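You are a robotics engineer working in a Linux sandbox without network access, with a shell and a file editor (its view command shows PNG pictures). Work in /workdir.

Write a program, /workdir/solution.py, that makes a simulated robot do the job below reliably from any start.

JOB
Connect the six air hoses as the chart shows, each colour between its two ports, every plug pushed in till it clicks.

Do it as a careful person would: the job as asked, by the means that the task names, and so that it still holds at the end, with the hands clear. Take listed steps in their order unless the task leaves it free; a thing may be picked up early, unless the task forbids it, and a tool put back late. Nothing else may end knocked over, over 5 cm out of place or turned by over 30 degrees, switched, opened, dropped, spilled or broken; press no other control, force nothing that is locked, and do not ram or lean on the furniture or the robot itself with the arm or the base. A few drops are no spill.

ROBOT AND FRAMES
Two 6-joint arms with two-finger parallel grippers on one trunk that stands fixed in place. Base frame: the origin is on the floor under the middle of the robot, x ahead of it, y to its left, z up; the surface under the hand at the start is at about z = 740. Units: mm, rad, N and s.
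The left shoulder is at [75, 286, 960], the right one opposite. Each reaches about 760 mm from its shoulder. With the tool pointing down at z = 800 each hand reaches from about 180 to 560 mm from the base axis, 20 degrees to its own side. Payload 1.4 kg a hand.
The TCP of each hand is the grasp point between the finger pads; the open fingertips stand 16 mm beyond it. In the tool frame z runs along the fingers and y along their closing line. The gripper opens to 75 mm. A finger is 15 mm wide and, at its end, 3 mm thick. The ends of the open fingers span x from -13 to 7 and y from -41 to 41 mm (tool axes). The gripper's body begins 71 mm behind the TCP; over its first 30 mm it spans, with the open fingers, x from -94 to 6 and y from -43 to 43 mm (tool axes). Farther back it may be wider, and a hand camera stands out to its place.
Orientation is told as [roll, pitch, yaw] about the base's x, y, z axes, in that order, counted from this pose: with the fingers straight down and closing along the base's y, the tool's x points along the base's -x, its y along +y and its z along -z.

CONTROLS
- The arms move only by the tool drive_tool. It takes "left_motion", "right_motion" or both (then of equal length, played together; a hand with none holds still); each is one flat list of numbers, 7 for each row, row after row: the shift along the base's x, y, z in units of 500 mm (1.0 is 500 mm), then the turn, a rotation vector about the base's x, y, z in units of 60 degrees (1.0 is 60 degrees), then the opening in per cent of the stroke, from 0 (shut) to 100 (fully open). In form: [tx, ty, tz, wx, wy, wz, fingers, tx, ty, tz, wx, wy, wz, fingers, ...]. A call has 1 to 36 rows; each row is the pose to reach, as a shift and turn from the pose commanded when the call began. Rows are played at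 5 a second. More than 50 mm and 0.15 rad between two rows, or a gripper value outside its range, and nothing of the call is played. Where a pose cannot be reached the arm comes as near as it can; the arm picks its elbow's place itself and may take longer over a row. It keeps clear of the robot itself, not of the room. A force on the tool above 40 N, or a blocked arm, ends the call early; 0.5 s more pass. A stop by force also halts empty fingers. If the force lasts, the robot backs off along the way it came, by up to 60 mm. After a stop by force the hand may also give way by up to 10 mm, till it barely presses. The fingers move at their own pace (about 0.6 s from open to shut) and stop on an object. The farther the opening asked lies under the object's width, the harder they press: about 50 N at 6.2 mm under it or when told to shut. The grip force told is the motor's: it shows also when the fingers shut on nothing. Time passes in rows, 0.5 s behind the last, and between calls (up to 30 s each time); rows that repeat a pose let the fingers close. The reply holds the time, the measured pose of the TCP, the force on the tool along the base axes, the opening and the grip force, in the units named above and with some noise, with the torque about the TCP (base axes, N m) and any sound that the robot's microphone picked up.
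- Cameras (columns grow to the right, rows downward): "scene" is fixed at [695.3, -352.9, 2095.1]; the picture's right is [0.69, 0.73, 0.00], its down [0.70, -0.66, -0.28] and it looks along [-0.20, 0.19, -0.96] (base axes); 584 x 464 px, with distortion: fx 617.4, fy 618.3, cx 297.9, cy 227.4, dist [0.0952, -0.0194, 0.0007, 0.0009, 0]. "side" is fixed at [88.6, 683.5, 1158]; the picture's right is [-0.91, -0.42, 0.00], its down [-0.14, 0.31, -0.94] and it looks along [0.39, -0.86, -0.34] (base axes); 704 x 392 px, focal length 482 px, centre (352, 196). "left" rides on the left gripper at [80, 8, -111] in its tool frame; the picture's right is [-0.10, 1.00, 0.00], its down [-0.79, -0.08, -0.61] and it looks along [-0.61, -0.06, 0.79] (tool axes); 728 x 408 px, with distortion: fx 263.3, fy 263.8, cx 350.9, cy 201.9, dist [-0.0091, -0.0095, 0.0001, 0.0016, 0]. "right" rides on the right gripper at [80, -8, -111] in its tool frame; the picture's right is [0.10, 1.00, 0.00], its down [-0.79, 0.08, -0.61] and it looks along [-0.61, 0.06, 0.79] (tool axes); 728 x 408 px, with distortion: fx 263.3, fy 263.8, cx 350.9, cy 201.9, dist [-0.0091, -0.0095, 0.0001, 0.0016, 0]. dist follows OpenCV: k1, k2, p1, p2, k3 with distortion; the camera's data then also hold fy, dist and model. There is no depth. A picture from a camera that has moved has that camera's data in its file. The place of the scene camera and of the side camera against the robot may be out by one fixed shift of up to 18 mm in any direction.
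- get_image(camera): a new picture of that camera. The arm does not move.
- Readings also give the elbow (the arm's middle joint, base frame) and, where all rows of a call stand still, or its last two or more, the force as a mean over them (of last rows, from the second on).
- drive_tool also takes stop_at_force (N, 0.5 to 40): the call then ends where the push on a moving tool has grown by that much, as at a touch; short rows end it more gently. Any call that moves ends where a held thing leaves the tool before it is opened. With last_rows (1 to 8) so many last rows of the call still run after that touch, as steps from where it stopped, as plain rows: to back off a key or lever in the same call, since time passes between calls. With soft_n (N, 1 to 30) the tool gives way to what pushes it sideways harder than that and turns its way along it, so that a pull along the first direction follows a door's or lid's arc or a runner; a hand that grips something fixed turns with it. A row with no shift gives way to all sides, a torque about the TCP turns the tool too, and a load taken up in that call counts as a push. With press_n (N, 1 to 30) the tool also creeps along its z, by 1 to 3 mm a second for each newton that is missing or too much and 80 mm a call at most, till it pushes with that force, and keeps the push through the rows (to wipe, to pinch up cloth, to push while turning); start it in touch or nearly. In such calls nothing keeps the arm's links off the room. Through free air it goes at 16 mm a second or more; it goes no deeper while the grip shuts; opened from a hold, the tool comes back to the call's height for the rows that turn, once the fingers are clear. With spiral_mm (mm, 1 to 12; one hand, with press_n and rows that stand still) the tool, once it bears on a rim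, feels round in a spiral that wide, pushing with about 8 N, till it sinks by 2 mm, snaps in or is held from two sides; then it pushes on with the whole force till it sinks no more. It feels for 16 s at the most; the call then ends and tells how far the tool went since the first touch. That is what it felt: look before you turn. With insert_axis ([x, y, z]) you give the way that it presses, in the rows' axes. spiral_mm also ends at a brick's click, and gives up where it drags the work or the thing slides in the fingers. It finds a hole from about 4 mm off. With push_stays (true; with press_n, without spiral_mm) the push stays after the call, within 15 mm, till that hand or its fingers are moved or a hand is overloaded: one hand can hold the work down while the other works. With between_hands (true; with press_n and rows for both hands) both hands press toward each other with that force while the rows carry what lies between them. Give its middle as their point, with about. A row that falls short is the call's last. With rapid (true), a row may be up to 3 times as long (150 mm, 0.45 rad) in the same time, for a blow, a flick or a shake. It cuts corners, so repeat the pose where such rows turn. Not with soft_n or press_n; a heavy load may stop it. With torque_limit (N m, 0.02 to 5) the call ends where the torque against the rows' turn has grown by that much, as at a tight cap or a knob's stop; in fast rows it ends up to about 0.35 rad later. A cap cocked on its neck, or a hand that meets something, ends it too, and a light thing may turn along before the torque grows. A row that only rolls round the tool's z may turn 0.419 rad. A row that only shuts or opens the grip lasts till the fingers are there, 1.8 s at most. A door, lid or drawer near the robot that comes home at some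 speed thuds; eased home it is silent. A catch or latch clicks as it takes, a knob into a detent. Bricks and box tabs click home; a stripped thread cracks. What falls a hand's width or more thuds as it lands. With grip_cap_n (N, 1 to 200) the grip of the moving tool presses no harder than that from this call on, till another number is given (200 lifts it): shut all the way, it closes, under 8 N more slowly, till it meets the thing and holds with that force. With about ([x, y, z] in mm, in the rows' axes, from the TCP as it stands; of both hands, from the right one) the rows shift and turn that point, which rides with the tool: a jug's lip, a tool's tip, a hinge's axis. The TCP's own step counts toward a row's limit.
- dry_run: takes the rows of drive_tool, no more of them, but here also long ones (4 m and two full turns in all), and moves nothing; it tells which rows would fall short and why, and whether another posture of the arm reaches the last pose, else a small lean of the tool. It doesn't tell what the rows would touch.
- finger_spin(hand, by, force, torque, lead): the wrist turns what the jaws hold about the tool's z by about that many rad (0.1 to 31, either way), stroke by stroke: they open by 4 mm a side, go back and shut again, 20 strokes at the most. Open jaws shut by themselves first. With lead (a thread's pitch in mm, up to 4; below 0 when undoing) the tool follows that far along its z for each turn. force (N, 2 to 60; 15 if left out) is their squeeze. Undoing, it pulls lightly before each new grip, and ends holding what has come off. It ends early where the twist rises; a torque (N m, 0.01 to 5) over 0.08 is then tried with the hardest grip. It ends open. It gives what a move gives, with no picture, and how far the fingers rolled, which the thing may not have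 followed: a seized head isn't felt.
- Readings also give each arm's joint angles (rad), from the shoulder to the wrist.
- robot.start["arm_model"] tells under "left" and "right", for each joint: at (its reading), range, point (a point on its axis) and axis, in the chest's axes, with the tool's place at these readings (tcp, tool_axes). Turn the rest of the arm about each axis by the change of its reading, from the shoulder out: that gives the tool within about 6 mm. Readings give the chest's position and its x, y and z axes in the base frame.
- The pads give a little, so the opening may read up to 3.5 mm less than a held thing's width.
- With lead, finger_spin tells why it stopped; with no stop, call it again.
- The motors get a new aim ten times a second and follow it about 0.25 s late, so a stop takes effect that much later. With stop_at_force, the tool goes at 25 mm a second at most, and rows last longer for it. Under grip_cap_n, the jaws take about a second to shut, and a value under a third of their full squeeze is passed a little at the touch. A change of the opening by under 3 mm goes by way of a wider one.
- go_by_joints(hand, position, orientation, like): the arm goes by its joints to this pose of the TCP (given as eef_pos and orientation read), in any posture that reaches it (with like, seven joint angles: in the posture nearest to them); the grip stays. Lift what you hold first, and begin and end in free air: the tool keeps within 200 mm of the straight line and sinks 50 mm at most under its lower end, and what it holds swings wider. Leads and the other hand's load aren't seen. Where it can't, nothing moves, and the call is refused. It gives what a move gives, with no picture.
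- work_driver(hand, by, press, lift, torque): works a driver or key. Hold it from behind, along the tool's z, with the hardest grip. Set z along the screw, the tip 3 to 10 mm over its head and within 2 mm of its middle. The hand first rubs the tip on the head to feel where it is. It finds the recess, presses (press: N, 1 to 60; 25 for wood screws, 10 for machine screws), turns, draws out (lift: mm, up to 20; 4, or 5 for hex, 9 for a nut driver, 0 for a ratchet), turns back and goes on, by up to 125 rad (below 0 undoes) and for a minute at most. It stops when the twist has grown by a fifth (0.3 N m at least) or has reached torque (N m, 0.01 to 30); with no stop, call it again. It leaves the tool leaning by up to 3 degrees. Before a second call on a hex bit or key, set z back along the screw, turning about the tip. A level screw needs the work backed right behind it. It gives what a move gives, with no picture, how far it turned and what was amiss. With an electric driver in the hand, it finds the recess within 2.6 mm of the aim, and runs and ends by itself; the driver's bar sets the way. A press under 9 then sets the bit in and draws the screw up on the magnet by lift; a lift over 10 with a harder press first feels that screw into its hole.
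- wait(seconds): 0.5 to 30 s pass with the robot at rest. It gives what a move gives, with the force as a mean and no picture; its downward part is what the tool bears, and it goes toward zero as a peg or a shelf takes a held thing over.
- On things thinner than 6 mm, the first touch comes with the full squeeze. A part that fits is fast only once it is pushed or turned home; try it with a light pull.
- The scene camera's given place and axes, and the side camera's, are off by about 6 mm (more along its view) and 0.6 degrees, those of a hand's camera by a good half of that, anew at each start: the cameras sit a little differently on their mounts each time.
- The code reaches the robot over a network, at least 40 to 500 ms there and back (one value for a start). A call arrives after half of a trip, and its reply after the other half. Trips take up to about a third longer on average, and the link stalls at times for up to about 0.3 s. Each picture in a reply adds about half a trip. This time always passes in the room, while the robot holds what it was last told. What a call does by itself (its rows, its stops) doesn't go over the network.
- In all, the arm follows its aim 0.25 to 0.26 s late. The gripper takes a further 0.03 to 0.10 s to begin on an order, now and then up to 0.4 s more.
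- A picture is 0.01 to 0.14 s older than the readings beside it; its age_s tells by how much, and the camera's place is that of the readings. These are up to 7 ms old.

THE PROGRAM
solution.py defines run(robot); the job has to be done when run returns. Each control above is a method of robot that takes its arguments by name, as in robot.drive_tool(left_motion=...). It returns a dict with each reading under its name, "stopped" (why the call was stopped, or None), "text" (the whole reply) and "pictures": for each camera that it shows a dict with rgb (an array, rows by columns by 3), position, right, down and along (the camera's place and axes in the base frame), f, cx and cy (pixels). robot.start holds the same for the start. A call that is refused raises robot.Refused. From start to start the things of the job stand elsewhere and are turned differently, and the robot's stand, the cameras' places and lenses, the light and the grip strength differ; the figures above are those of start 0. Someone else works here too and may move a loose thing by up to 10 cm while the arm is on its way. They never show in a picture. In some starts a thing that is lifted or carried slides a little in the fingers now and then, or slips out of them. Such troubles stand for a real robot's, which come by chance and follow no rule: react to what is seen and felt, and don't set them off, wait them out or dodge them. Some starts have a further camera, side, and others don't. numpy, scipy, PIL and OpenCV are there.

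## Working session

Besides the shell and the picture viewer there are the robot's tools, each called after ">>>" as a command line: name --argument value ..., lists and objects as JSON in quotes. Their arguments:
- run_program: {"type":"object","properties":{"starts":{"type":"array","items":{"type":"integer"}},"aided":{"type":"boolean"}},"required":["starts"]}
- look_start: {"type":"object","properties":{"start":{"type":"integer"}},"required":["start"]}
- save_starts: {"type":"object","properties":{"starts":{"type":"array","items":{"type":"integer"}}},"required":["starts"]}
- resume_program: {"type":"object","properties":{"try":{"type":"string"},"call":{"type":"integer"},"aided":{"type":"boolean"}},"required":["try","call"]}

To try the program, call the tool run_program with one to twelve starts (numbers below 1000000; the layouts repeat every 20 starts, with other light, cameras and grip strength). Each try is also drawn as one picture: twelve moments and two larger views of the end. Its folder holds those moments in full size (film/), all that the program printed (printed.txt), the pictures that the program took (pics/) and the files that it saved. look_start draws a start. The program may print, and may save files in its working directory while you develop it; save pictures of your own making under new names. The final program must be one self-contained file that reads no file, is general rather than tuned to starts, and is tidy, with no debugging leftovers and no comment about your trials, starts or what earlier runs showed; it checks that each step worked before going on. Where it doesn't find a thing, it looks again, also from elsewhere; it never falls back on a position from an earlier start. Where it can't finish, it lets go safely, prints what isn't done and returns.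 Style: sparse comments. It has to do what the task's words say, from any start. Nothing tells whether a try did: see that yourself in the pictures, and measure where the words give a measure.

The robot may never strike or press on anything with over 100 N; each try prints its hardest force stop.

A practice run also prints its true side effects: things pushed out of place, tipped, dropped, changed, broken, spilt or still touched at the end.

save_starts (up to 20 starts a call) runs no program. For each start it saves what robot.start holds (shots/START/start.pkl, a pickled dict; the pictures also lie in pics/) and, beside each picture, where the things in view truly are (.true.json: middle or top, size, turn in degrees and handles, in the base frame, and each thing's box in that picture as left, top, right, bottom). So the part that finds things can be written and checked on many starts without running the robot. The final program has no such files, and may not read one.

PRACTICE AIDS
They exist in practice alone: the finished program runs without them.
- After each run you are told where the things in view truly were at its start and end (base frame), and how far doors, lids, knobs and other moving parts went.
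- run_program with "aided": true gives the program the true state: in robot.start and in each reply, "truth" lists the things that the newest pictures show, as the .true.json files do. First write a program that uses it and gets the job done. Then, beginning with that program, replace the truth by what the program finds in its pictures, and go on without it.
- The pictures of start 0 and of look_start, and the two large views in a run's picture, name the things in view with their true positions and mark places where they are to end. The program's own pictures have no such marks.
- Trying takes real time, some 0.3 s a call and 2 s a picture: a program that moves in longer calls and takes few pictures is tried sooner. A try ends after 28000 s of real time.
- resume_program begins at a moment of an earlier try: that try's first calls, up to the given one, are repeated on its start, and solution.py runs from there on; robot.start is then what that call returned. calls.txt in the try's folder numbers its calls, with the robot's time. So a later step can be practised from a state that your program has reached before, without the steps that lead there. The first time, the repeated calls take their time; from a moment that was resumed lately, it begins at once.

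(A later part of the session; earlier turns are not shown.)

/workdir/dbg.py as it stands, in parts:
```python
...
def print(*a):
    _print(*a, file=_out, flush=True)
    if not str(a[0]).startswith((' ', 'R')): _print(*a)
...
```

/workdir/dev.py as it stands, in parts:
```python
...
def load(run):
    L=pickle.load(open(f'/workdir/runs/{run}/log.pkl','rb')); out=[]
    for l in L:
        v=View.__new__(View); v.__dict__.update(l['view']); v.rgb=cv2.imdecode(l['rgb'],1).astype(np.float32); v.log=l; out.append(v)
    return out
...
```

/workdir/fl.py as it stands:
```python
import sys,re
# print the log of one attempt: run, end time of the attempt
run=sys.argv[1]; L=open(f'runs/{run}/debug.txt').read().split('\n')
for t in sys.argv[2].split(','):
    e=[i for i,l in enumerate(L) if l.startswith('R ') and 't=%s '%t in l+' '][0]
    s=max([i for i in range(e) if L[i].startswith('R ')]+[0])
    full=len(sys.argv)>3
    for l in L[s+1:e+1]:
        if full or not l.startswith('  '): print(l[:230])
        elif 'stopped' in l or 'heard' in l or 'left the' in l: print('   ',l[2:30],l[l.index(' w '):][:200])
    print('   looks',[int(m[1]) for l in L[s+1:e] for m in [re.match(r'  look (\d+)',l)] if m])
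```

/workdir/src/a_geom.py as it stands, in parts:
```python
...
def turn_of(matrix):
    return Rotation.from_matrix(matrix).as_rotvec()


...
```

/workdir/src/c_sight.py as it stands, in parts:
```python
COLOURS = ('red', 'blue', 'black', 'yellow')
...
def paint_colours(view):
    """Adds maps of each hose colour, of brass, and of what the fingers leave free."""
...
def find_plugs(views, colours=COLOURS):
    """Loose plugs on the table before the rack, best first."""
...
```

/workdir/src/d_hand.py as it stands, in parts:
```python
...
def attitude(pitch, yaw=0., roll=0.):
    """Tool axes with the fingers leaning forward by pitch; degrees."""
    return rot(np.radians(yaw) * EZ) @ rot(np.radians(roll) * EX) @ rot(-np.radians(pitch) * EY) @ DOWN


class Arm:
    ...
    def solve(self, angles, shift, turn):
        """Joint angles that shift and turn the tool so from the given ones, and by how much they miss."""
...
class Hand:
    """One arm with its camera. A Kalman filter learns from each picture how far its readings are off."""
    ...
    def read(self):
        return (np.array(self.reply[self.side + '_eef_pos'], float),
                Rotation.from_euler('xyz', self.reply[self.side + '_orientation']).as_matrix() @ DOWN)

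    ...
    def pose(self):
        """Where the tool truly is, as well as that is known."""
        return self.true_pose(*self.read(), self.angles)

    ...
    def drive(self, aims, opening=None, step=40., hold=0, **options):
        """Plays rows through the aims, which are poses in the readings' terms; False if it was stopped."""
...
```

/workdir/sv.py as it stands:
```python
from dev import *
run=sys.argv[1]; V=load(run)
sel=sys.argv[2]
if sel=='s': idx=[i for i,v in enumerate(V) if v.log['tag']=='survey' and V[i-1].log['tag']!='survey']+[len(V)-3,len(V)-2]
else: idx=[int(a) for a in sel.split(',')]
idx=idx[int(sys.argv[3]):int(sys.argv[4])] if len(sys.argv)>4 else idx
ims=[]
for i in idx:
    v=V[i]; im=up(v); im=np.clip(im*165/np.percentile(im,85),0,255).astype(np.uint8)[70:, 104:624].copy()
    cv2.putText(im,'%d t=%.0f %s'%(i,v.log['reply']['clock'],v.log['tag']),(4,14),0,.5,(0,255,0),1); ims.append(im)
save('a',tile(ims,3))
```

View /workdir/v/a.png

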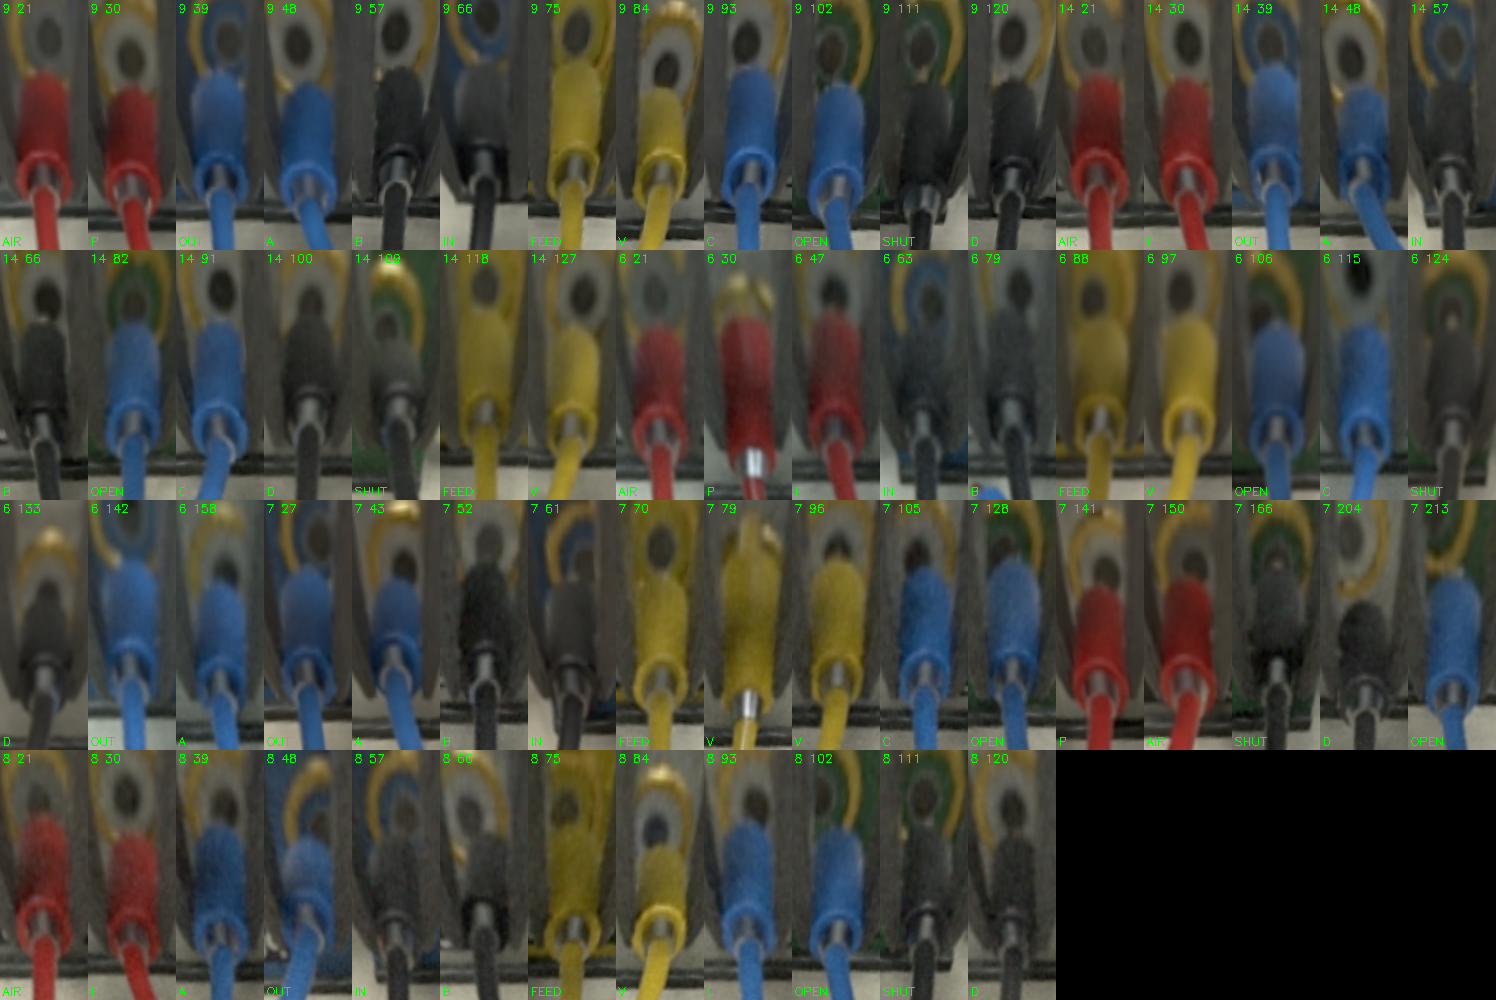

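```bash
cd /workdir && cat > m23.py <<'EOF'
import sys,re,glob,collections
C=collections.Counter()
for f in sorted(glob.glob('runs/%s_start*/debug.txt'%sys.argv[1])):
    n=0; pushes=0; first=[]; 
    for l in open(f):
        if l.startswith(' nose ['): n=0; pushes=0; first=[]; nose=l.strip()
        if l.startswith(' entered'): n+=1; first.append(l.strip()[8:])
        if l.startswith(' pushed'): pushes+=1
        if l.startswith('R ') and 'connect' in l and 'MISSED' not in l:
            C[(n,pushes,'FAILED' in l)]+=1
            if n!=1 or 'FAILED' in l: print(f[5:-10],l.strip(),nose,first,pushes)
            n=0;pushes=0;first=[]
print(sorted(C.items()))
EOF
python m23.py 007
```

```text
007_start0 R OUT l cost 5.2 connect  FAILED t=145 nose [-30.02   0.    30.5 ] [] 0
007_start0 R A l cost 25.1 connect  FAILED t=880 nose [-30.18   0.    26.5 ] ['[2.16 2.59 0.18]', '[2.54 2.86 1.63]', '[ 2.31  3.33 -4.08]', '[ 2.    6.57 -2.03]', '[ 2.12  1.59 -0.69]'] 0
007_start0 R A l cost 9.4 connect  FAILED t=925 nose [-27.38   0.    32.11] [] 0
007_start1 R C r cost 1.0 connect  in t=389 nose [-27.7    0.    30.87] ['[ 2.44 -1.77 -1.15]', '[ 7.54 -1.62  3.76]'] 2
007_start1 R B r cost 11.2 connect  in t=528 nose [-28.2    0.    25.61] ['[ 1.21 -1.16 -0.68]', '[ 6.74 -1.85  2.22]'] 1
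007_start1 R FEED r cost 6.8 connect  in t=648 nose [-29.65   0.    29.16] ['[ 5.9   1.3  -0.92]', '[6.42 0.61 0.61]'] 1
007_start1 R V r cost 1.1 connect  FAILED t=710 nose [-28.3    0.    26.04] ['[ 5.91 -2.12  0.52]', '[ 6.23 -1.74  2.45]'] 3
007_start11 R P l cost 16.4 connect  in t=134 nose [-28.15   0.    32.65] ['[ 0.29  2.6  -2.12]', '[0.05 3.08 0.03]', '[-0.08  3.05 -5.02]', '[-0.01  4.37 -2.4 ]', '[ 7.16  1.44 -0.24]'] 1
007_start11 R OUT l cost 2.9 connect  in t=175 nose [-28.87   0.    27.87] ['[ 1.66  2.33 -1.16]', '[7.55 0.45 1.8 ]'] 1
007_start11 R SHUT r cost 0.5 connect  FAILED t=411 nose [-31.65   0.    27.11] [] 0
007_start14 R FEED r cost 0.0 connect  FAILED t=285 nose [-26.68   0.    25.66] [] 0
007_start6 R P l cost 0.6 connect  FAILED t=131 nose [-25.94   0.    29.15] ['[ 2.59  0.68 -1.04]', '[2.73 1.12 0.81]', '[ 3.29  1.72 -4.85]', '[ 2.5   3.   -1.03]', '[ 2.56 -0.89 -0.9 ]'] 0
007_start6 R B l cost 0.2 connect  FAILED t=241 nose [-28.42   0.    25.8 ] [] 0
007_start6 R A l cost 2.4 connect  FAILED t=543 nose [-28.11   0.    25.39] [] 0
007_start7 R V r cost 0.6 connect  FAILED t=434 nose [-26.34   0.    29.4 ] ['[ 3.95 -1.34 -1.1 ]', '[ 3.97 -1.07  1.79]', '[ 3.8  -1.91 -2.9 ]', '[ 3.86  0.6  -1.03]', '[ 3.74 -4.36 -1.06]'] 0
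[((0, 0, True), 6), ((1, 1, False), 89), ((1, 2, False), 1), ((1, 3, False), 1), ((2, 1, False), 3), ((2, 2, False), 1), ((2, 3, True), 1), ((5, 0, True), 3), ((5, 1, False), 1)]
```

```bash
cd /workdir && python sv.py 007_start0 s 15 30; python fl.py 007_start0 1361 full | grep -v "^  look" | cut -c1-250 | tail -16; grep " places" runs/007_start*/debug.txt
```

```text
  drive call 1025 t=1335.9 right at [-212.58 -247.59  256.17] [ 0.27  2.08 -0.59] lag [ 1.4 -2.3  5.5] [-0.23 -0.11  0.11] F [ 0.1 -0.3 -0.2] w 0.0 38.6 {'step': 48}  
  drive call 1026 t=1338.8 left at [-86.2  147.52 111.67] [  0.28 -10.99  15.81] lag [ 2.17 -1.29 -3.14] [ 0.02 -0.97  0.33] F [-0.8  0.   1.9] w 0.0 37.3 {'opening': 0}  
  drive call 1028 t=1340.8 left at [-85.73 147.54  68.24] [  0.07 -11.67  15.91] lag [ 3.05 -2.35 -4.03] [ 0.02 -1.34  0.37] F [0.2 0.3 1.1] w 0.0 37.5 {'step': 12}  
  drive call 1029 t=1342.1 left at [-85.95 147.63  67.47] [  0.19 -11.78  15.84] lag [ 3.25 -2.45 -3.23] [-0.12 -1.26  0.4 ] F [0.  0.  0.1] w 21.0 0.0 {'opening': 21, 'hold': 1}  
  drive call 1031 t=1343.5 left at [-83.68 146.51  66.84] [  0.04 -12.2   16.2 ] lag [ 2.62 -2.76 -2.9 ] [-0.2  -1.1   0.19] F [ 0.5 -0.5  0.6] w 21.0 0.1 {'step': 6.0}  
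  drive call 1032 t=1344.9 left at [-83.55 146.69  52.06] [ -0.08 -12.21  16.32] lag [ 1.7  -3.2  -3.33] [-0.19 -0.89 -0.11] F [-0.1  0.7  0.9] w 21.0 0.1 {'step': 6.0}  
 short [0.76 0.52 0.46]
  drive call 1033 t=1346.7 left at [-82.96 146.69  51.19] [  0.03 -12.2   16.14] lag [ 1.1  -3.2  -2.43] [-0.3  -0.92  0.04] F [ 0.5 -1.   0.6] w 5.0 22.7 {'opening': 2, 'hold': 1}  
 width 5.0
 spot [-146.  -23.    7.    0.    0.]
  drive call 1035 t=1350.9 left at [-85.25 114.53  79.42] [ 10.   -32.46  17.77] lag [0. 0. 0.] [0. 0. 0.] F [ 5.5  2.1 -4. ] w 5.0 23.4 {'step': 25} stopped in row 10 (left hand): the force on the tool passed its limit at 44 N (t
  drive call 1036 t=1358.1 left at [-192.11  -29.98   18.39] [ -1.55 -11.59  20.41] lag [-0.91  5.85 -2.51] [ 1.82 -0.31  0.42] F [-1.   7.1  4.3] w 5.0 22.9 {'step': 6.0}  ['heard: pop']
  drive call 1037 t=1359.4 left at [-190.75  -35.12   18.7 ] [ -2.76 -11.25  20.78] lag [-2.31 11.05 -3.21] [ 3.05 -0.2   0.34] F [-1.   4.5  3.9] w 23.2 0.4 {'opening': 23, 'hold': 1}  
  drive call 1038 t=1361.2 left at [-235.14  -46.36  136.87] [-5.01 -8.69 20.71] lag [ 4.51 11.51  2.49] [ 2.98 -1.57  0.61] F [ 2.4 -1.  -1.3] w 23.0 0.1 {'step': 30}  
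R SHUT l cost 13.7 move   t=1361 POP
   looks [396, 397, 398, 399, 400, 401, 402]
runs/007_start0/debug.txt: places [np.float64(286.5501630399408), np.float64(100.88029341247162), np.float64(350.0652262269491), np.float64(-30.58590562885638), np.float64(-159.04361031860134), np.float64(-302.6035425737467)]
runs/007_start1/debug.txt: places [np.float64(316.0173771214185), np.float64(173.8362496129413), np.float64(308.167596824242), np.float64(-36.66860568005775), np.float64(-151.80199120337497), np.float64(-313.09424540799824)]
runs/007_start11/debug.txt: places [np.float64(316.73357302235434), np.float64(227.02427359880363), np.float64(350.0938457595547), np.float64(-115.03282363597908), np.float64(-117.39370123810504), np.float64(-192.58259029368614)]
runs/007_start14/debug.txt: places [np.float64(288.76691101175186), np.float64(167.16313007596108), np.float64(339.3882335920126), np.float64(-101.00590857632405), np.float64(-178.8116712490463), np.float64(-224.78208570470255)]
runs/007_start6/debug.txt: places [np.float64(340.6746312461561), np.float64(158.29448128934058), np.float64(339.4488245648901), np.float64(-29.008585829367256), np.float64(-194.58212621627865), np.float64(-312.23545778479036)]
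runs/007_start7/debug.txt: places [np.float64(274.04402454852476), np.float64(222.589980197247), np.float64(69.79285488059242), np.float64(-42.32733774194266), np.float64(-196.329510989303), np.float64(-314.5547705769884)]
runs/007_start8/debug.txt: places [np.float64(229.10315957392925), np.float64(125.17408530436055), np.float64(97.36230659440855), np.float64(-61.319271811779686), np.float64(-182.4279926975018), np.float64(-330.82111793418494)]
runs/007_start9/debug.txt: places [np.float64(302.4430116563668), np.float64(179.72859070484833), np.float64(54.57097086582497), np.float64(-66.41846853611337), np.float64(-188.01251890321163), np.float64(-304.19620350035586)]
```

View /workdir/v/a.png

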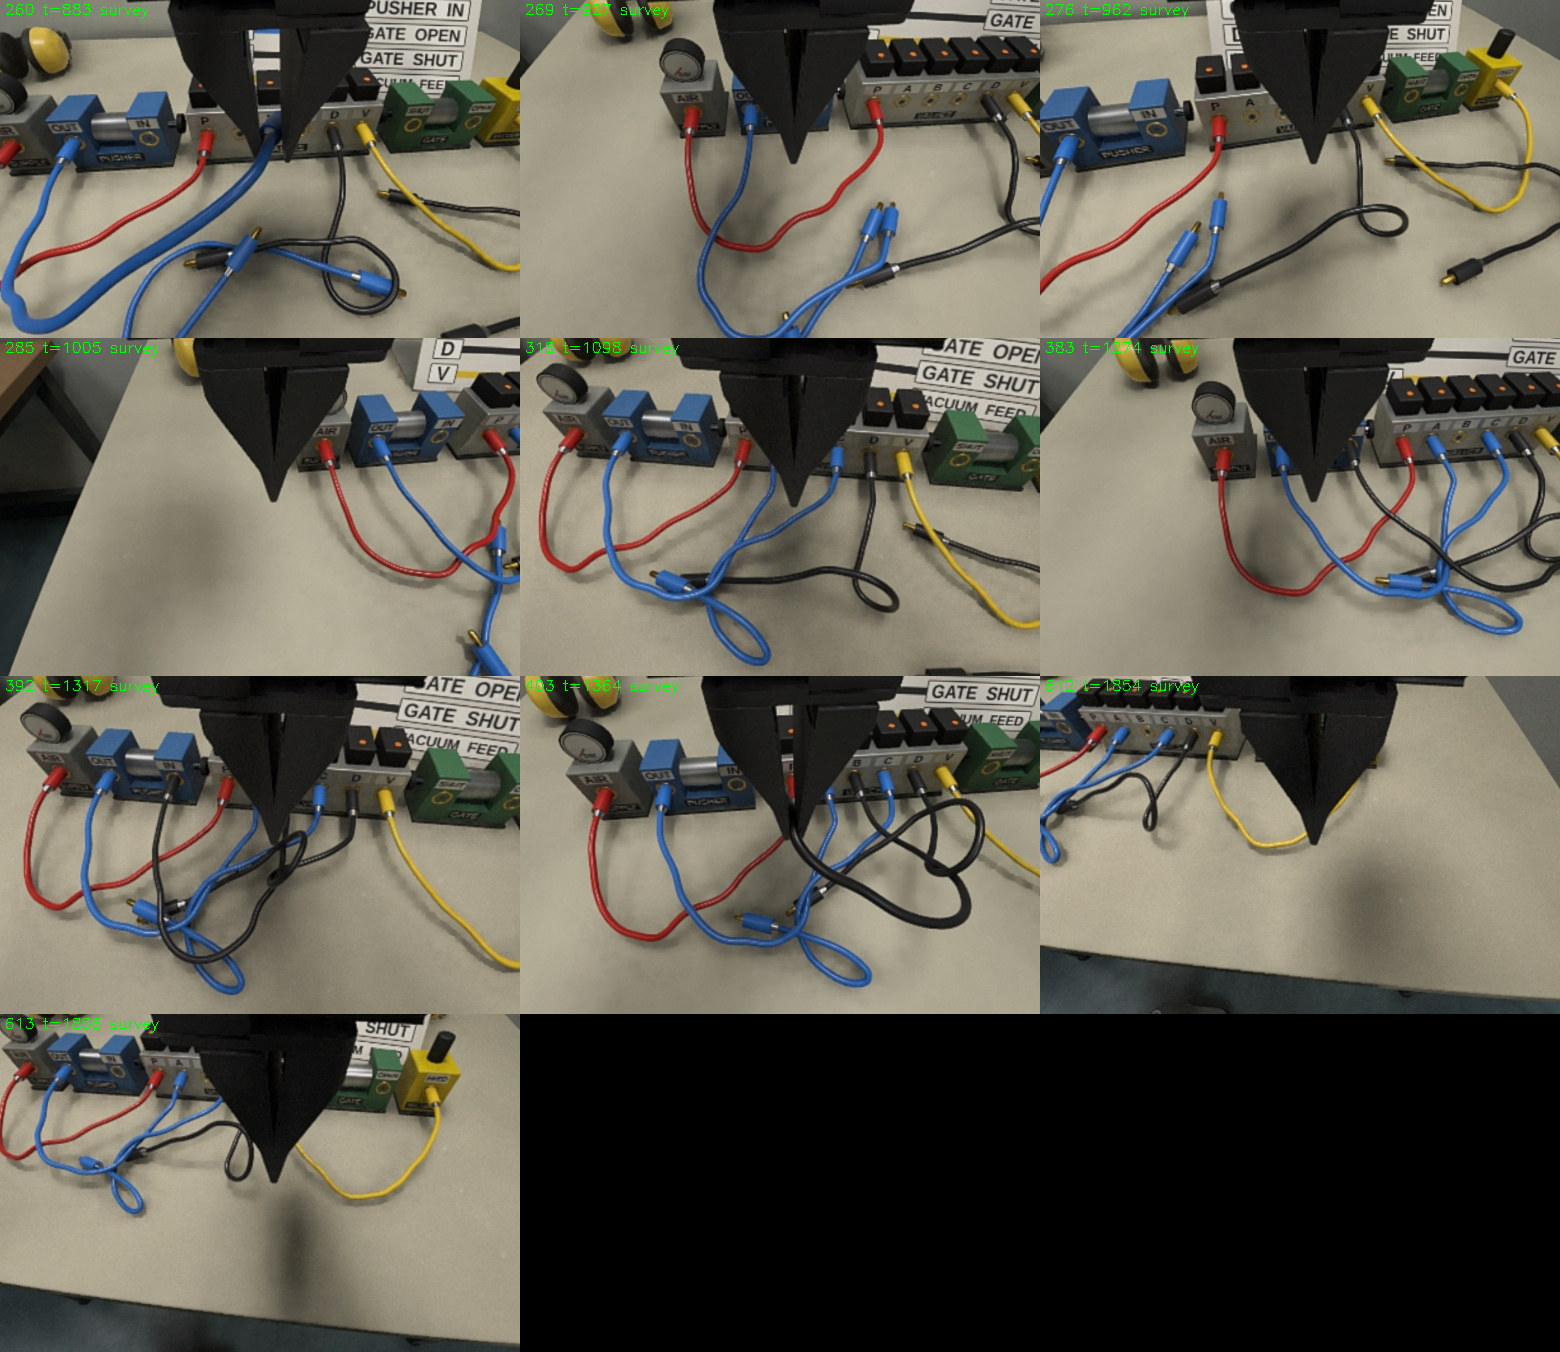

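```bash
cd /workdir && for s in 0 1 6 7 8 9 11 14; do echo -n "$s: "; grep "^R " runs/007_start$s/debug.txt | head -22 | awk '{ if ($2=="later") printf "[later %s %s] ", $4, $NF; else if ($2=="bare") printf "[bare %s] ", $3; else printf "%s%s:%s%s ", ($6=="move"?"mv-":""), $2, $5, (index($0,"FAILED")||index($0,"MISSED")?"!":"") }'; echo; done
cat > m24.py <<'EOF'
from dev import *
for run in sys.argv[1:]:
    V=load(run); S=[v for v in V if v.log['tag']=='survey']
    idx=[i for i,v in enumerate(V) if v.log['tag']=='survey' and v.width<2][:9]
    views=[paint_colours(V[i]) for i in idx]
    t=time.time(); P=[p for p in find_plugs(views) if p.score>.42]
    print(run,idx,'%.1f'%(time.time()-t))
    for c in COLOURS: print('  ',c,[np.round(np.r_[p.pose[:4],p.score],2).tolist() for p in P if p.colour==c])
EOF
python m24.py 007_start0 007_start1 007_start11
```

```text
0: AIR:0.0 P:0.0 OUT:5.2! [later 'B', 11.6] FEED:0.9 V:0.0 OPEN:0.0 mv-C:12.6 [bare OPEN] D:-0.0 mv-SHUT:8.7! mv-SHUT:8.3 SHUT:2.7! mv-SHUT:13.4 OUT:0.0 mv-A:10.3 A:25.1! A:9.4! mv-A:20.6 A:0.1 C:5.1 [later 'C', inf] 
1: AIR:0.0 P:0.6 A:5.0 OUT:0.6 [later 'V', 8.0] OPEN:3.0 C:1.0 D:0.0 SHUT:0.0 B:11.2 [later 'B', inf] [later 'B', inf] [later 'B', inf] [later 'B', inf] [later 'B', inf] FEED:6.8 V:1.1! [bare FEED] [later 'B', inf] [later 'B', inf] FEED:4.3! [later 'B', inf] 
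6: AIR:0.0 P:0.6! P:0.4 mv-OUT:6.0 IN:0.9 B:0.2! B:0.3 FEED:0.0 V:0.0 OPEN:0.0 C:0.2 SHUT:2.6 D:1.3 OUT:0.0 A:2.4! A:6.3 
7: P:4.3! OUT:0.0 mv-A:8.2 A:7.9 B:1.2 IN:0.4 FEED:0.0 V:0.6! V:2.0 C:0.0 mv-OPEN:8.4 mv-OPEN:13.1 OPEN:4.2 [later 'D', 8.8] P:4.2 AIR:0.0 mv-SHUT:9.2 SHUT:0.0 mv-D:11.4 [bare OPEN] OPEN:15.0! mv-OPEN:16.4 
8: AIR:0.0 P:2.4 A:0.7 OUT:7.6 IN:2.1 B:7.3 FEED:0.0 V:0.6 C:0.0 OPEN:1.6 SHUT:2.5 D:2.4 
9: AIR:0.0 P:0.5 OUT:0.0 A:3.3 B:0.0 IN:0.4 FEED:0.0 V:0.6 C:0.0 OPEN:3.8 SHUT:0.9 D:2.5 
11: AIR:0.3 P:16.4 OUT:2.9 A:1.6 FEED:0.0 V:0.0 C:2.5 OPEN:5.0 SHUT:0.5! SHUT:0.0 D:0.6 mv-IN:12.4 IN:0.5 B:0.3 
14: AIR:0.0 P:0.0 OUT:0.0 A:5.5 IN:3.5 B:0.0 FEED:0.0! OPEN:0.2 C:0.0 D:0.5 SHUT:5.1 FEED:0.3 V:6.4 
007_start0 [3, 4, 5, 6, 7, 10, 11, 12, 13] 3.9
   red [[-114.92, 320.31, 7.0, -0.17, 0.82], [-131.01, 252.63, 7.0, -0.19, 0.82]]
   blue [[-133.4, 141.93, 7.0, 0.02, 0.84], [-115.26, -54.34, 7.0, -0.54, 0.8], [-149.68, 59.92, 19.18, -0.07, 0.77], [-84.4, -6.8, 7.0, -0.64, 0.75]]
   black [[-147.01, -185.84, 7.0, 0.23, 0.73], [-155.4, -132.25, 7.0, 0.18, 0.71], [-76.44, 96.03, 7.0, 0.88, 0.69], [-64.98, 65.1, 7.5, 0.14, 0.67], [-246.0, 604.02, 7.0, 2.93, 0.51]]
   yellow [[-169.98, -289.64, 9.37, -0.7, 0.87], [-176.34, -315.57, 8.97, -0.37, 0.87]]
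007_start1 [3, 4, 5, 6, 7, 10, 11, 12, 13] 4.2
   red [[-47.08, 350.83, 7.0, 0.0, 0.84], [-52.19, 281.15, 7.0, -0.02, 0.82]]
   blue [[-142.74, 208.48, 7.0, 0.16, 0.89], [-133.53, 139.16, 7.0, 0.15, 0.87], [-85.88, -52.39, 20.1, -1.1, 0.77], [-60.18, -20.97, 7.0, -0.28, 0.75]]
   black [[-109.43, -124.28, 7.0, 0.21, 0.75], [-95.49, -179.23, 7.0, 0.29, 0.7], [-95.98, 12.66, 7.0, -0.04, 0.68], [-239.01, 603.81, 7.0, 2.96, 0.46]]
   yellow [[-134.2, -333.46, 8.65, -1.76, 0.85], [-112.76, -328.9, 9.02, -1.06, 0.8], [-105.98, -338.92, 7.0, 2.29, 0.52], [-128.01, -297.29, 12.04, 1.19, 0.48]]
007_start11 [3, 4, 5, 6, 7, 10, 11, 12, 13] 4.1
   red [[-172.78, 351.63, 8.2, 0.15, 0.87], [-167.63, 281.83, 8.55, 0.14, 0.84]]
   blue [[-95.72, -129.99, 7.0, -0.13, 0.81], [-93.81, -100.06, 7.0, -0.4, 0.8], [-64.33, 262.0, 7.0, 0.05, 0.79], [-63.59, 191.98, 7.0, 0.04, 0.77]]
   black [[-103.74, 96.08, 7.0, 0.54, 0.74], [-74.32, 44.27, 7.0, 0.61, 0.72], [-185.51, -134.28, 7.0, -0.0, 0.7], [-179.85, -100.46, 7.0, -0.23, 0.68], [-244.43, 604.3, 7.0, 2.92, 0.52], [-232.91, 603.37, 7.0, 2.97, 0.44]]
   yellow [[-109.99, -261.29, 7.0, -0.1, 0.85], [-106.15, -191.62, 7.0, -0.09, 0.83], [-97.99, -260.74, 7.62, -2.98, 0.48]]
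```

```bash
cd /workdir && grep -n "dry_run" *.py | head; grep -rh "out of reach" runs/00[4-7]*/debug.txt | cut -c1-420 | awk '{print}' | head -20; ls runs | tr '\n' ' '
```

```text
dbg.py:33:        if n not in ('drive_tool', 'get_image', 'wait', 'dry_run', 'go_by_joints'): return f
solution.py:1286:        if n not in ('drive_tool', 'get_image', 'wait', 'dry_run', 'go_by_joints'): return f
  drive call 72 t=99.1 left at [-214.9    8.6  174.7] [-0.8 -0.6 -0.3] lag [-0.1 -8.   1.7] [ 0.8  0.6 -0. ] F [-3.3  4.1 -1.3] w 0.0 38.6 {'opening': 0, 'step': 48}  ['left hand out of reach, approached as far as the arm can: row 4 (row 4: joint 4 at its end (1 is at the shoulder); short by 10.0 mm and 0.0 rad)']
  drive call 109 t=153.8 right at [-191.3  173.4  174. ] [ 0.7 -0.7 -0.1] lag [21.8 16.8  1.8] [-0.8  0.6  0.1] F [-1.  -1.1 -0.5] w 0.0 35.7 {'opening': 0, 'step': 48}  ['right hand out of reach, approached as far as the arm can: row 2 (row 2: joint 4 at its end (1 is at the shoulder); short by 31.0 mm and 0.0 rad)']
  drive call 110 t=154.7 right at [-189.4  175.5  173.1] [ 1.  -1.  -0.2] lag [19.9 14.7  2.6] [-1.   0.9  0.2] F [-3.9 -3.9 -1.2] w 0.0 35.7 {'opening': 0, 'step': 48}  ['right hand out of reach, approached as far as the arm can: row 1 (row 1: joint 4 at its end (1 is at the shoulder); short by 26.0 mm and 0.017 rad)']
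  drive call 111 t=155.7 right at [-191.4  172.5  170.2] [ 0.3 -0.3 -0.2] lag [21.9 17.7  5.7] [-0.4  0.3  0.2] F [3.4 3.9 0.1] w 0.0 35.9 {'opening': 0, 'step': 48}  ['right hand out of reach, approached as far as the arm can: row 1 (row 1: joint 4 at its end (1 is at the shoulder); short by 23.0 mm and 0.017 rad)']
  drive call 150 t=211.1 right at [-190.8  167.1  174.4] [ 0.4 -0.2  0.1] lag [21.3 23.2  1.6] [-0.5  0.1 -0.1] F [ 3.2  4.3 -0.5] w 0.0 35.6 {'opening': 0, 'step': 48}  ['right hand out of reach, approached as far as the arm can: row 2 (row 2: joint 4 at its end (1 is at the shoulder); short by 31.0 mm and 0.0 rad)']
  drive call 151 t=212.0 right at [-190.2  168.5  176.9] [ 0.6 -0.5  0.1] lag [21.  22.  -0.3] [-0.7  0.4 -0. ] F [-3.4 -4.  -0.9] w 0.0 35.1 {'opening': 0, 'step': 48}  ['right hand out of reach, approached as far as the arm can: row 1 (row 1: joint 4 at its end (1 is at the shoulder); short by 31.0 mm and 0.017 rad)']
  drive call 152 t=213.0 right at [-188.4  170.6  173.1] [ 0.8 -0.6  0.1] lag [19.2 19.8  3.5] [-0.9  0.5 -0.1] F [3.9 4.1 2.1] w 0.0 35.7 {'opening': 0, 'step': 48}  ['right hand out of reach, approached as far as the arm can: row 1 (row 1: joint 4 at its end (1 is at the shoulder); short by 29.0 mm and 0.017 rad)']
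  drive call 280 t=395.9 left at [-89.9 -53.2  38.7] [-10.5 -34.6   5.9] lag [-20.3  19.5 -14.6] [ 4.8  4.9 -0.8] F [-0.8 -0.2  0.7] w 23.5 0.3 {'opening': 23, 'hold': 1}  ["left hand out of reach, approached as far as the arm can: row 1 (row 1: the arm can't take that pose from this posture; short by 0.0 mm and 0.087 rad)"]
  drive call 85 t=111.3 left at [-111.23   45.48  153.75] [ -0.38 -12.15  -0.62] lag [-20.2  -30.1    7.22] [ 0.49 12.25 -0.14] F [-4.1  4.4 -0.6] w 0.0 38.4 {'opening': 0, 'step': 48}  ["left hand out of reach, approached as far as the arm can: row 3 (row 3: the arm can't take that pose from this posture; short by 16.0 mm and 0.087 rad)"]
  drive call 86 t=112.2 left at [-111.96   43.79  153.67] [ -0.15 -11.7   -0.84] lag [-19.16 -28.66   6.62] [ 0.19 11.79  0.24] F [-0.9  1.3  0.7] w 0.0 38.8 {'opening': 0, 'step': 48}  ['left hand out of reach, approached as far as the arm can: row 1 (row 1: joint 4 at its end (1 is at the shoulder); short by 16.0 mm and 0.087 rad)']
  drive call 87 t=113.2 left at [-111.86   42.6   154.28] [ -0.5  -11.78  -0.38] lag [-19.27 -27.47   6.3 ] [ 0.51 11.84 -0.25] F [-0.7  0.5  0.1] w 0.0 38.1 {'opening': 0, 'step': 48}  ["left hand out of reach, approached as far as the arm can: row 1 (row 1: the arm can't take that pose from this posture; short by 17.0 mm and 0.105 rad)"]
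  drive call 215 t=287.3 right at [-208.06   -8.37   72.82] [-18.73 -35.59   8.96] lag [-25.95  52.89 -41.97] [15.3   8.71  1.37] F [ 15.9 -19.2   0.3] w 6.2 31.4 {'step': 25}  ["right hand out of reach, approached as far as the arm can: row 13 (row 13: the arm would meet the robot's body; short by 12.0 mm and 0.0 rad)"]
  drive call 216 t=288.3 right at [-231.53   34.61   60.83] [ -3.09 -29.38   1.52] lag [-28.17  60.65 -84.19] [17.94 10.19  0.97] F [-1.1 -2.2  0.3] w 5.6 28.4 {'step': 6.0}  ["right hand out of reach, approached as far as the arm can: row 1 (row 1: the arm would meet the robot's body; short by 4.0 mm and 0.017 rad)", 'heard: pop']
  drive call 673 t=881.4 left at [-133.49   33.58  155.53] [-0.14 -9.92 -0.02] lag [  2.85 -12.97   5.72] [ 0.22  9.82 -0.78] F [-2.1  2.6 -0.3] w 12.6 49.6 {'opening': 0, 'step': 48}  ['left hand out of reach, approached as far as the arm can: row 3 (row 3: joint 4 at its end (1 is at the shoulder); short by 5.0 mm and 0.052 rad)']
  drive call 674 t=882.4 left at [-128.87   28.63  149.23] [ -1.01 -10.09   0.19] lag [-1.77 -8.09 11.33] [ 1.    9.97 -0.77] F [-0.9  0.3 -1. ] w 12.4 49.9 {'opening': 0, 'step': 48}  ['left hand out of reach, approached as far as the arm can: row 1 (row 1: joint 4 at its end (1 is at the shoulder); short by 8.0 mm and 0.087 rad)']
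  drive call 675 t=883.4 left at [-129.08   27.91  153.03] [ -1.29 -10.49   0.19] lag [-1.58 -7.38  7.43] [ 1.29 10.37 -0.75] F [-1.6  1.9 -0.2] w 12.2 49.8 {'opening': 0, 'step': 48}  ['left hand out of reach, approached as far as the arm can: row 1 (row 1: joint 4 at its end (1 is at the shoulder); short by 8.0 mm and 0.087 rad)']
  drive call 710 t=932.5 left at [-164.35   43.37  162.84] [-1.86  0.09  0.66] lag [34.95 11.82 -2.7 ] [ 1.92 -0.32 -0.78] F [ 4.3 -4.3  0.6] w 0.0 38.1 {'opening': 0, 'step': 48}  ['left hand out of reach, approached as far as the arm can: row 3 (row 3: joint 4 at its end (1 is at the shoulder); short by 36.0 mm and 0.0 rad)']
  drive call 711 t=933.5 left at [-157.89   42.25  164.07] [-2.67 -0.74  0.66] lag [28.4  12.96 -4.26] [ 2.71  0.54 -0.72] F [-3.9  4.4 -1.6] w 0.0 39.1 {'opening': 0, 'step': 48}  ['left hand out of reach, approached as far as the arm can: row 1 (row 1: joint 4 at its end (1 is at the shoulder); short by 33.0 mm and 0.035 rad)']
  drive call 712 t=934.6 left at [-155.68   43.83  161.05] [-2.39 -0.93  0.35] lag [26.13 11.33 -0.96] [ 2.44  0.76 -0.47] F [ 3.7 -3.   0.2] w 0.0 38.8 {'opening': 0, 'step': 48}  ['left hand out of reach, approached as far as the arm can: row 1 (row 1: joint 4 at its end (1 is at the shoulder); short by 28.0 mm and 0.052 rad)']
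  drive call 729 t=960.4 left at [-153.13   39.41  150.76] [-1.36 -3.96 -9.6 ] lag [ 23.14 -15.79  10.27] [1.77 4.41 9.38] F [ 2.7 -2.7 -0.8] w 0.0 37.0 {'opening': 0, 'step': 48}  ['left hand out of reach, approached as far as the arm can: row 5 (row 5: joint 4 at its end (1 is at the shoulder); short by 9.0 mm and 0.052 rad)']
002_start0 003_start1 003_start14 003_start4 003_start7 004_start4 005_start4 006_start0 006_start1 006_start14 006_start4 006_start5 006_start9 007_start0 007_start1 007_start11 007_start14 007_start6 007_start7 007_start8 007_start9 
```

```bash
cd /workdir && cp solution.py sol_007.py && cat src/a_geom.py src/b_rack.py src/c_sight.py src/c_trace.py src/d_hand.py > solution.py && cat >> solution.py <<'EOF'

def run(robot):
    left, right = (Hand(robot, s, None) for s in ('left', 'right'))
    left.drive([(np.array([330, 350., 1000]), attitude(0))], step=48)
    right.drive([(np.array([380, -100., 850]), attitude(20))], step=48)
    out = open('dry.txt', 'w')
    n = 0
    for pitch in (12, 28):
        for yaw in (-90, -45, 0, 45, 90):
            print('pitch', pitch, 'yaw', yaw, file=out)
            for x in (440, 400, 360, 320, 280):
                line = ''
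                for y in (180, 140, 100, 60, 20, -20, -60):
                    p, R = np.array([x, y, 760.]), attitude(pitch, yaw)
                    row = np.r_[(p - right.aim[0]) / 500, turn_of(R @ right.aim[1].T) * 3 / np.pi, 0]
                    r = robot.dry_run(right_motion=row.tolist())
                    mine = right.arm.solve(right.angles, p - right.read()[0], R @ right.read()[1].T)[1] < 1
                    if n in (0, 6, 28, 34, 100, 208, 209): print({k: v for k, v in r.items() if k != 'pictures'})
                    n += 1
                    t = r['text']
                    line += ' %s%s' % ('B' if 'body' in t else 'o' if 'short' in t and 'would fall short' not in t.split(':')[0][:3] and ('joint' in t or 'posture' in t or 'reach' in t) and 'short by' in t else '.', '+' if mine else '-')
                print(x, line, file=out)
EOF
```

```text
(no output)
```

>>> run_program --starts '[0]' --aided true

```text
start 0: the program ran to its end; ended at 88 s after 352 calls; force stops 0; side effects: none; picture: runs/008_start0/film.png
truly, at the start (base frame, mm): red air hose middle [322.0, 211.0, 744.0]; red hose plug middle [418.0, 152.0, 747.0], turned -104.0 degrees; red hose plug middle [434.0, 220.0, 747.0], turned -104.0 degrees; blue air hose middle [301.0, 8.0, 745.0]; blue hose plug middle [398.0, -40.0, 759.0], turned -95.0 degrees; blue hose plug middle [415.0, 42.0, 747.0], turned -89.0 degrees; black air hose middle [391.0, -68.0, 749.0]; black hose plug middle [484.0, -34.0, 749.0], turned 96.0 degrees; black hose plug middle [471.0, -1.0, 747.0], turned 141.0 degrees; blue air hose middle [359.0, -74.0, 747.0]; blue hose plug middle [463.0, -109.0, 747.0], turned -127.0 degrees; blue hose plug middle [432.0, -156.0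, 747.0], turned -120.0 degrees; black air hose middle [293.0, -281.0, 744.0]; black hose plug middle [393.0, -232.0, 747.0], turned -80.0 degrees; black hose plug middle [402.0, -285.0, 747.0], turned -75.0 degrees; yellow air hose middle [282.0, -355.0, 745.0]
truly, at the end (base frame, mm): red air hose middle [322.0, 211.0, 744.0]; red hose plug middle [418.0, 152.0, 747.0], turned -104.0 degrees; red hose plug middle [434.0, 220.0, 747.0], turned -104.0 degrees; blue air hose middle [301.0, 8.0, 745.0]; blue hose plug middle [398.0, -40.0, 759.0], turned -95.0 degrees; blue hose plug middle [415.0, 42.0, 747.0], turned -89.0 degrees; black air hose middle [391.0, -68.0, 749.0]; black hose plug middle [484.0, -34.0, 749.0], turned 96.0 degrees; black hose plug middle [471.0, -1.0, 747.0], turned 141.0 degrees; blue air hose middle [359.0, -74.0, 747.0]; blue hose plug middle [463.0, -109.0, 747.0], turned -127.0 degrees; blue hose plug middle [432.0, -156.0, 747.0], turned -120.0 degrees; black air hose middle [293.0, -281.0, 744.0]; black hose plug middle [393.0, -232.0, 747.0], turned -80.0 degrees; black hose plug middle [402.0, -285.0, 747.0], turned -75.0 degrees; yellow air hose middle [282.0, -355.0, 745.0]
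], 'corners': [[263.0, 242.0, 743.0], [257.0, 196.0, 743.0], [397.0, 157.0, 747.0], [414.0, 225.0, 747.0]], 'top_z': 747.0}, {'name': 'red hose plug', 'centre': [418.0, 152.0, 747.0], 'size': [14.0, 14.0, 46.0], 'yaw': -104.0, 'tilt': 90, 'foot_top_z': [740.0, 754.0]}, {'name': 'red hose plug', 'centre': [434.0, 220.0, 747.0], 'size': [14.0, 14.0, 46.0], 'yaw': -104.0, 'tilt': 90, 'foot_top_z': [740.0, 754.0]}, {'name': 'blue air hose', 'centre': [301.0, 8.0, 745.0], 'corners': [[244.0, 38.0, 743.0], [234.0, -16.0, 742.0], [377.0, -39.0, 757.0], [394.0, 42.0, 747.0]], 'top_z': 757.0}, {'name': 'blue hose plug', 'centre': [398.0, -40.0, 759.0], 'size': [14.0, 14.0, 46.0], 'yaw': -95.0, 'tilt': 95, 'foot_top_z': [749.0, 768.0]}, {'name': 'blue hose plug', 'centre': [415.0, 42.0, 747.0], 'size': [14.0, 14.0, 46.0], 'yaw': -89.0, 'tilt': 90, 'foot_top_z': [740.0, 754.0]}, {'name': 'black air hose', 'centre': [391.0, -68.0, 749.0], 'corners': [[458.0, -18.0, 748.0], [330.0, -68.0, 746.0], [344.0, -117.0, 754.0], [463.0, -37.0, 746.0]], 'top_z': 755.0}, {'name': 'black hose plug', 'centre': [484.0, -34.0, 749.0], 'size': [14.0, 14.0, 46.0], 'yaw': 96.0, 'tilt': 98, 'foot_top_z': [738.0, 760.0]}, {'name': 'black hose plug', 'centre': [471.0, -1.0, 747.0], 'size': [14.0, 14.0, 46.0], 'yaw': 141.0, 'tilt': 89, 'foot_top_z': [739.0, 756.0]}, {'name': 'blue air hose', 'centre': [359.0, -74.0, 747.0], 'corners': [[320.0, -22.0, 752.0], [292.0, -58.0, 746.0], [414.0, -145.0, 747.0], [446.0, -96.0, 748.0]], 'top_z': 752.0}, {'name': 'blue hose plug', 'centre': [463.0, -109.0, 747.0], 'size': [14.0, 14.0, 46.0], 'yaw': -127.0, 'tilt': 88, 'foot_top_z': [739.0, 756.0]}, {'name': 'blue hose plug', 'centre': [432.0, -156.0, 747.0], 'size': [14.0, 14.0, 46.0], 'yaw': -120.0, 'tilt': 90, 'foot_top_z':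 [739.0, 755.0]}, {'name': 'black air hose', 'centre': [293.0, -281.0, 744.0], 'corners': [[372.0, -235.0, 747.0], [222.0, -276.0, 745.0], [235.0, -316.0, 745.0], [382.0, -291.0, 747.0]], 'top_z': 747.0}, {'name': 'black hose plug', 'centre': [393.0, -232.0, 747.0], 'size': [14.0, 14.0, 46.0], 'yaw': -80.0, 'tilt': 90, 'foot_top_z': [740.0, 754.0]}, {'name': 'black hose plug', 'centre': [402.0, -285.0, 747.0], 'size': [14.0, 14.0, 46.0], 'yaw': -75.0, 'tilt': 90, 'foot_top_z': [740.0, 754.0]}, {'name': 'yellow air hose', 'centre': [282.0, -355.0, 745.0], 'corners': [[225.0, -307.0, 740.0], [217.0, -349.0, 738.0], [352.0, -411.0, 747.0], [361.0, -378.0, 749.0]], 'top_z': 749.0}]}
```

```bash
cd /workdir && cut -c1-520 runs/008_start0/printed.txt | head -8; cat runs/008_start0/dry.txt
```

```text
{'stopped': None, 'text': 'right hand would fall short: row 1 (row 1: joint 4 at its end (1 is at the shoulder); short by 95.0 mm and 0.506 rad; no clear posture reaches the last pose from here; it does with the tool turned by [0.367, -0.367, 0.07] rad about the base axes)', 'right hand would fall short': 'row 1 (row 1: joint 4 at its end (1 is at the shoulder); short by 95.0 mm and 0.506 rad; no clear posture reaches the last pose from here; it does with the tool turned by [0.367, -0.367, 0.07] rad about the base 
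{'stopped': None, 'text': 'right hand would fall short: row 1 (row 1: joint 6 at its end (1 is at the shoulder); short by 5.0 mm and 0.07 rad; no clear posture reaches the last pose from here; it does with the tool turned by [0.192, 0.175, -0.035] rad about the base axes)', 'right hand would fall short': 'row 1 (row 1: joint 6 at its end (1 is at the shoulder); short by 5.0 mm and 0.07 rad; no clear posture reaches the last pose from here; it does with the tool turned by [0.192, 0.175, -0.035] rad about the base ax
{'stopped': None, 'text': 'right hand would fall short: row 1 (row 1: joint 6 at its end (1 is at the shoulder); short by 103.0 mm and 0.524 rad; no clear posture reaches the last pose from here)', 'right hand would fall short': 'row 1 (row 1: joint 6 at its end (1 is at the shoulder); short by 103.0 mm and 0.524 rad; no clear posture reaches the last pose from here)', 'truth': [{'name': 'red air hose', 'centre': [322.0, 211.0, 744.0], 'corners': [[263.0, 242.0, 743.0], [257.0, 196.0, 743.0], [397.0, 157.0, 747.0],
{'stopped': None, 'text': 'right hand would fall short: row 1 (row 1: joint 6 at its end (1 is at the shoulder); short by 26.0 mm and 0.279 rad; no clear posture reaches the last pose from here)', 'right hand would fall short': 'row 1 (row 1: joint 6 at its end (1 is at the shoulder); short by 26.0 mm and 0.279 rad; no clear posture reaches the last pose from here)', 'truth': [{'name': 'red air hose', 'centre': [322.0, 211.0, 744.0], 'corners': [[263.0, 242.0, 743.0], [257.0, 196.0, 743.0], [397.0, 157.0, 747.0], [
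{'stopped': None, 'text': "right hand would fall short: row 1 (row 1: the arm would meet the robot's body; short by 17.0 mm and 0.017 rad; no clear posture reaches the last pose from here; it does with the tool turned by [-0.175, 0.192, -0.035] rad about the base axes)", 'right hand would fall short': "row 1 (row 1: the arm would meet the robot's body; short by 17.0 mm and 0.017 rad; no clear posture reaches the last pose from here; it does with the tool turned by [-0.175, 0.192, -0.035] rad about the base axes)", 
{'stopped': None, 'text': 'right hand would fall short: row 1 (row 1: joint 6 at its end (1 is at the shoulder); short by 44.0 mm and 0.436 rad; no clear posture reaches the last pose from here)', 'right hand would fall short': 'row 1 (row 1: joint 6 at its end (1 is at the shoulder); short by 44.0 mm and 0.436 rad; no clear posture reaches the last pose from here)', 'truth': [{'name': 'red air hose', 'centre': [322.0, 211.0, 744.0], 'corners': [[263.0, 242.0, 743.0], [257.0, 196.0, 743.0], [397.0, 157.0, 747.0], [
{'stopped': None, 'text': 'right hand would fall short: row 1 (row 1: joint 6 at its end (1 is at the shoulder); short by 36.0 mm and 0.384 rad; no clear posture reaches the last pose from here)', 'right hand would fall short': 'row 1 (row 1: joint 6 at its end (1 is at the shoulder); short by 36.0 mm and 0.384 rad; no clear posture reaches the last pose from here)', 'truth': [{'name': 'red air hose', 'centre': [322.0, 211.0, 744.0], 'corners': [[263.0, 242.0, 743.0], [257.0, 196.0, 743.0], [397.0, 157.0, 747.0], [
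pitch 12 yaw -90
440  o- o- o- o- o- o- o-
400  o- o- o- o- o- o- o-
360  o- o- o- o- o- o- o-
320  o- o- o- o- o- o- o-
280  o- o- o- o- o- o- o-
pitch 12 yaw -45
440  o- o- o- .+ .+ .+ .+
400  o- o- .+ .+ .+ .+ .+
360  o- .+ .+ .+ .+ .+ .+
320  o- .+ .+ .+ .+ .+ .+
280  .+ .+ .+ .+ .+ .+ .+
pitch 12 yaw 0
440  o- o- o- .+ .+ .+ .+
400  o- o- .+ .+ .+ .+ .+
360  o- .+ .+ .+ .+ .+ .+
320  o- .+ .+ .+ .+ .+ .+
280  B+ B+ B+ B+ B+ B+ B+
pitch 12 yaw 45
440  o- o- o- .+ .+ .+ .+
400  o- o- .+ .+ .+ .+ .+
360  o- .+ .+ .+ .+ .+ .+
320  o- .+ .+ .+ .+ .+ .+
280  .+ .+ .+ .+ .+ .+ .+
pitch 12 yaw 90
440  o- o- o- .+ .+ .+ .+
400  o- o- .+ .+ .+ .+ .+
360  o- .+ .+ .+ .+ .+ .+
320  o- .+ .+ .+ .+ .+ .+
280  .+ .+ .+ .+ .+ .+ .+
pitch 28 yaw -90
440  o- o- o- o- o- o- o-
400  o- o- o- o- o- o- o-
360  o- o- o- o- o- o- o-
320  o- o- o- o- o- o- o-
280  o- o- o- o- o- o- o-
pitch 28 yaw -45
440  o- o- o- .+ .+ .+ .+
400  o- o- .+ .+ .+ .+ .+
360  o- o- .+ .+ .+ .+ .+
320  o- .- .+ .+ .+ .+ .+
280  B- B+ B+ B+ B+ B+ B+
pitch 28 yaw 0
440  o- .+ .+ .+ .+ .+ .+
400  o- .+ .+ .+ .+ .+ .+
360  .+ .+ .+ .+ .+ .+ .+
320  .+ .+ .+ .+ .+ .+ .+
280  B+ B+ B+ B+ B+ B+ B+
pitch 28 yaw 45
440  o- .+ .+ .+ .+ .+ .+
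400  .+ .+ .+ .+ .+ .+ .+
360  .+ .+ .+ .+ .+ .+ .+
320  .+ .+ .+ .+ .+ .+ .+
280  .+ .+ .+ .+ .+ .+ .+
pitch 28 yaw 90
440  o- .+ .+ .+ .+ .+ .+
400  .+ .+ .+ .+ .+ .+ .+
360  .+ .+ .+ .+ .+ .+ .+
320  .+ .+ .+ .+ .+ .+ .+
280  .+ .+ .+ .+ .+ .+ .+
```

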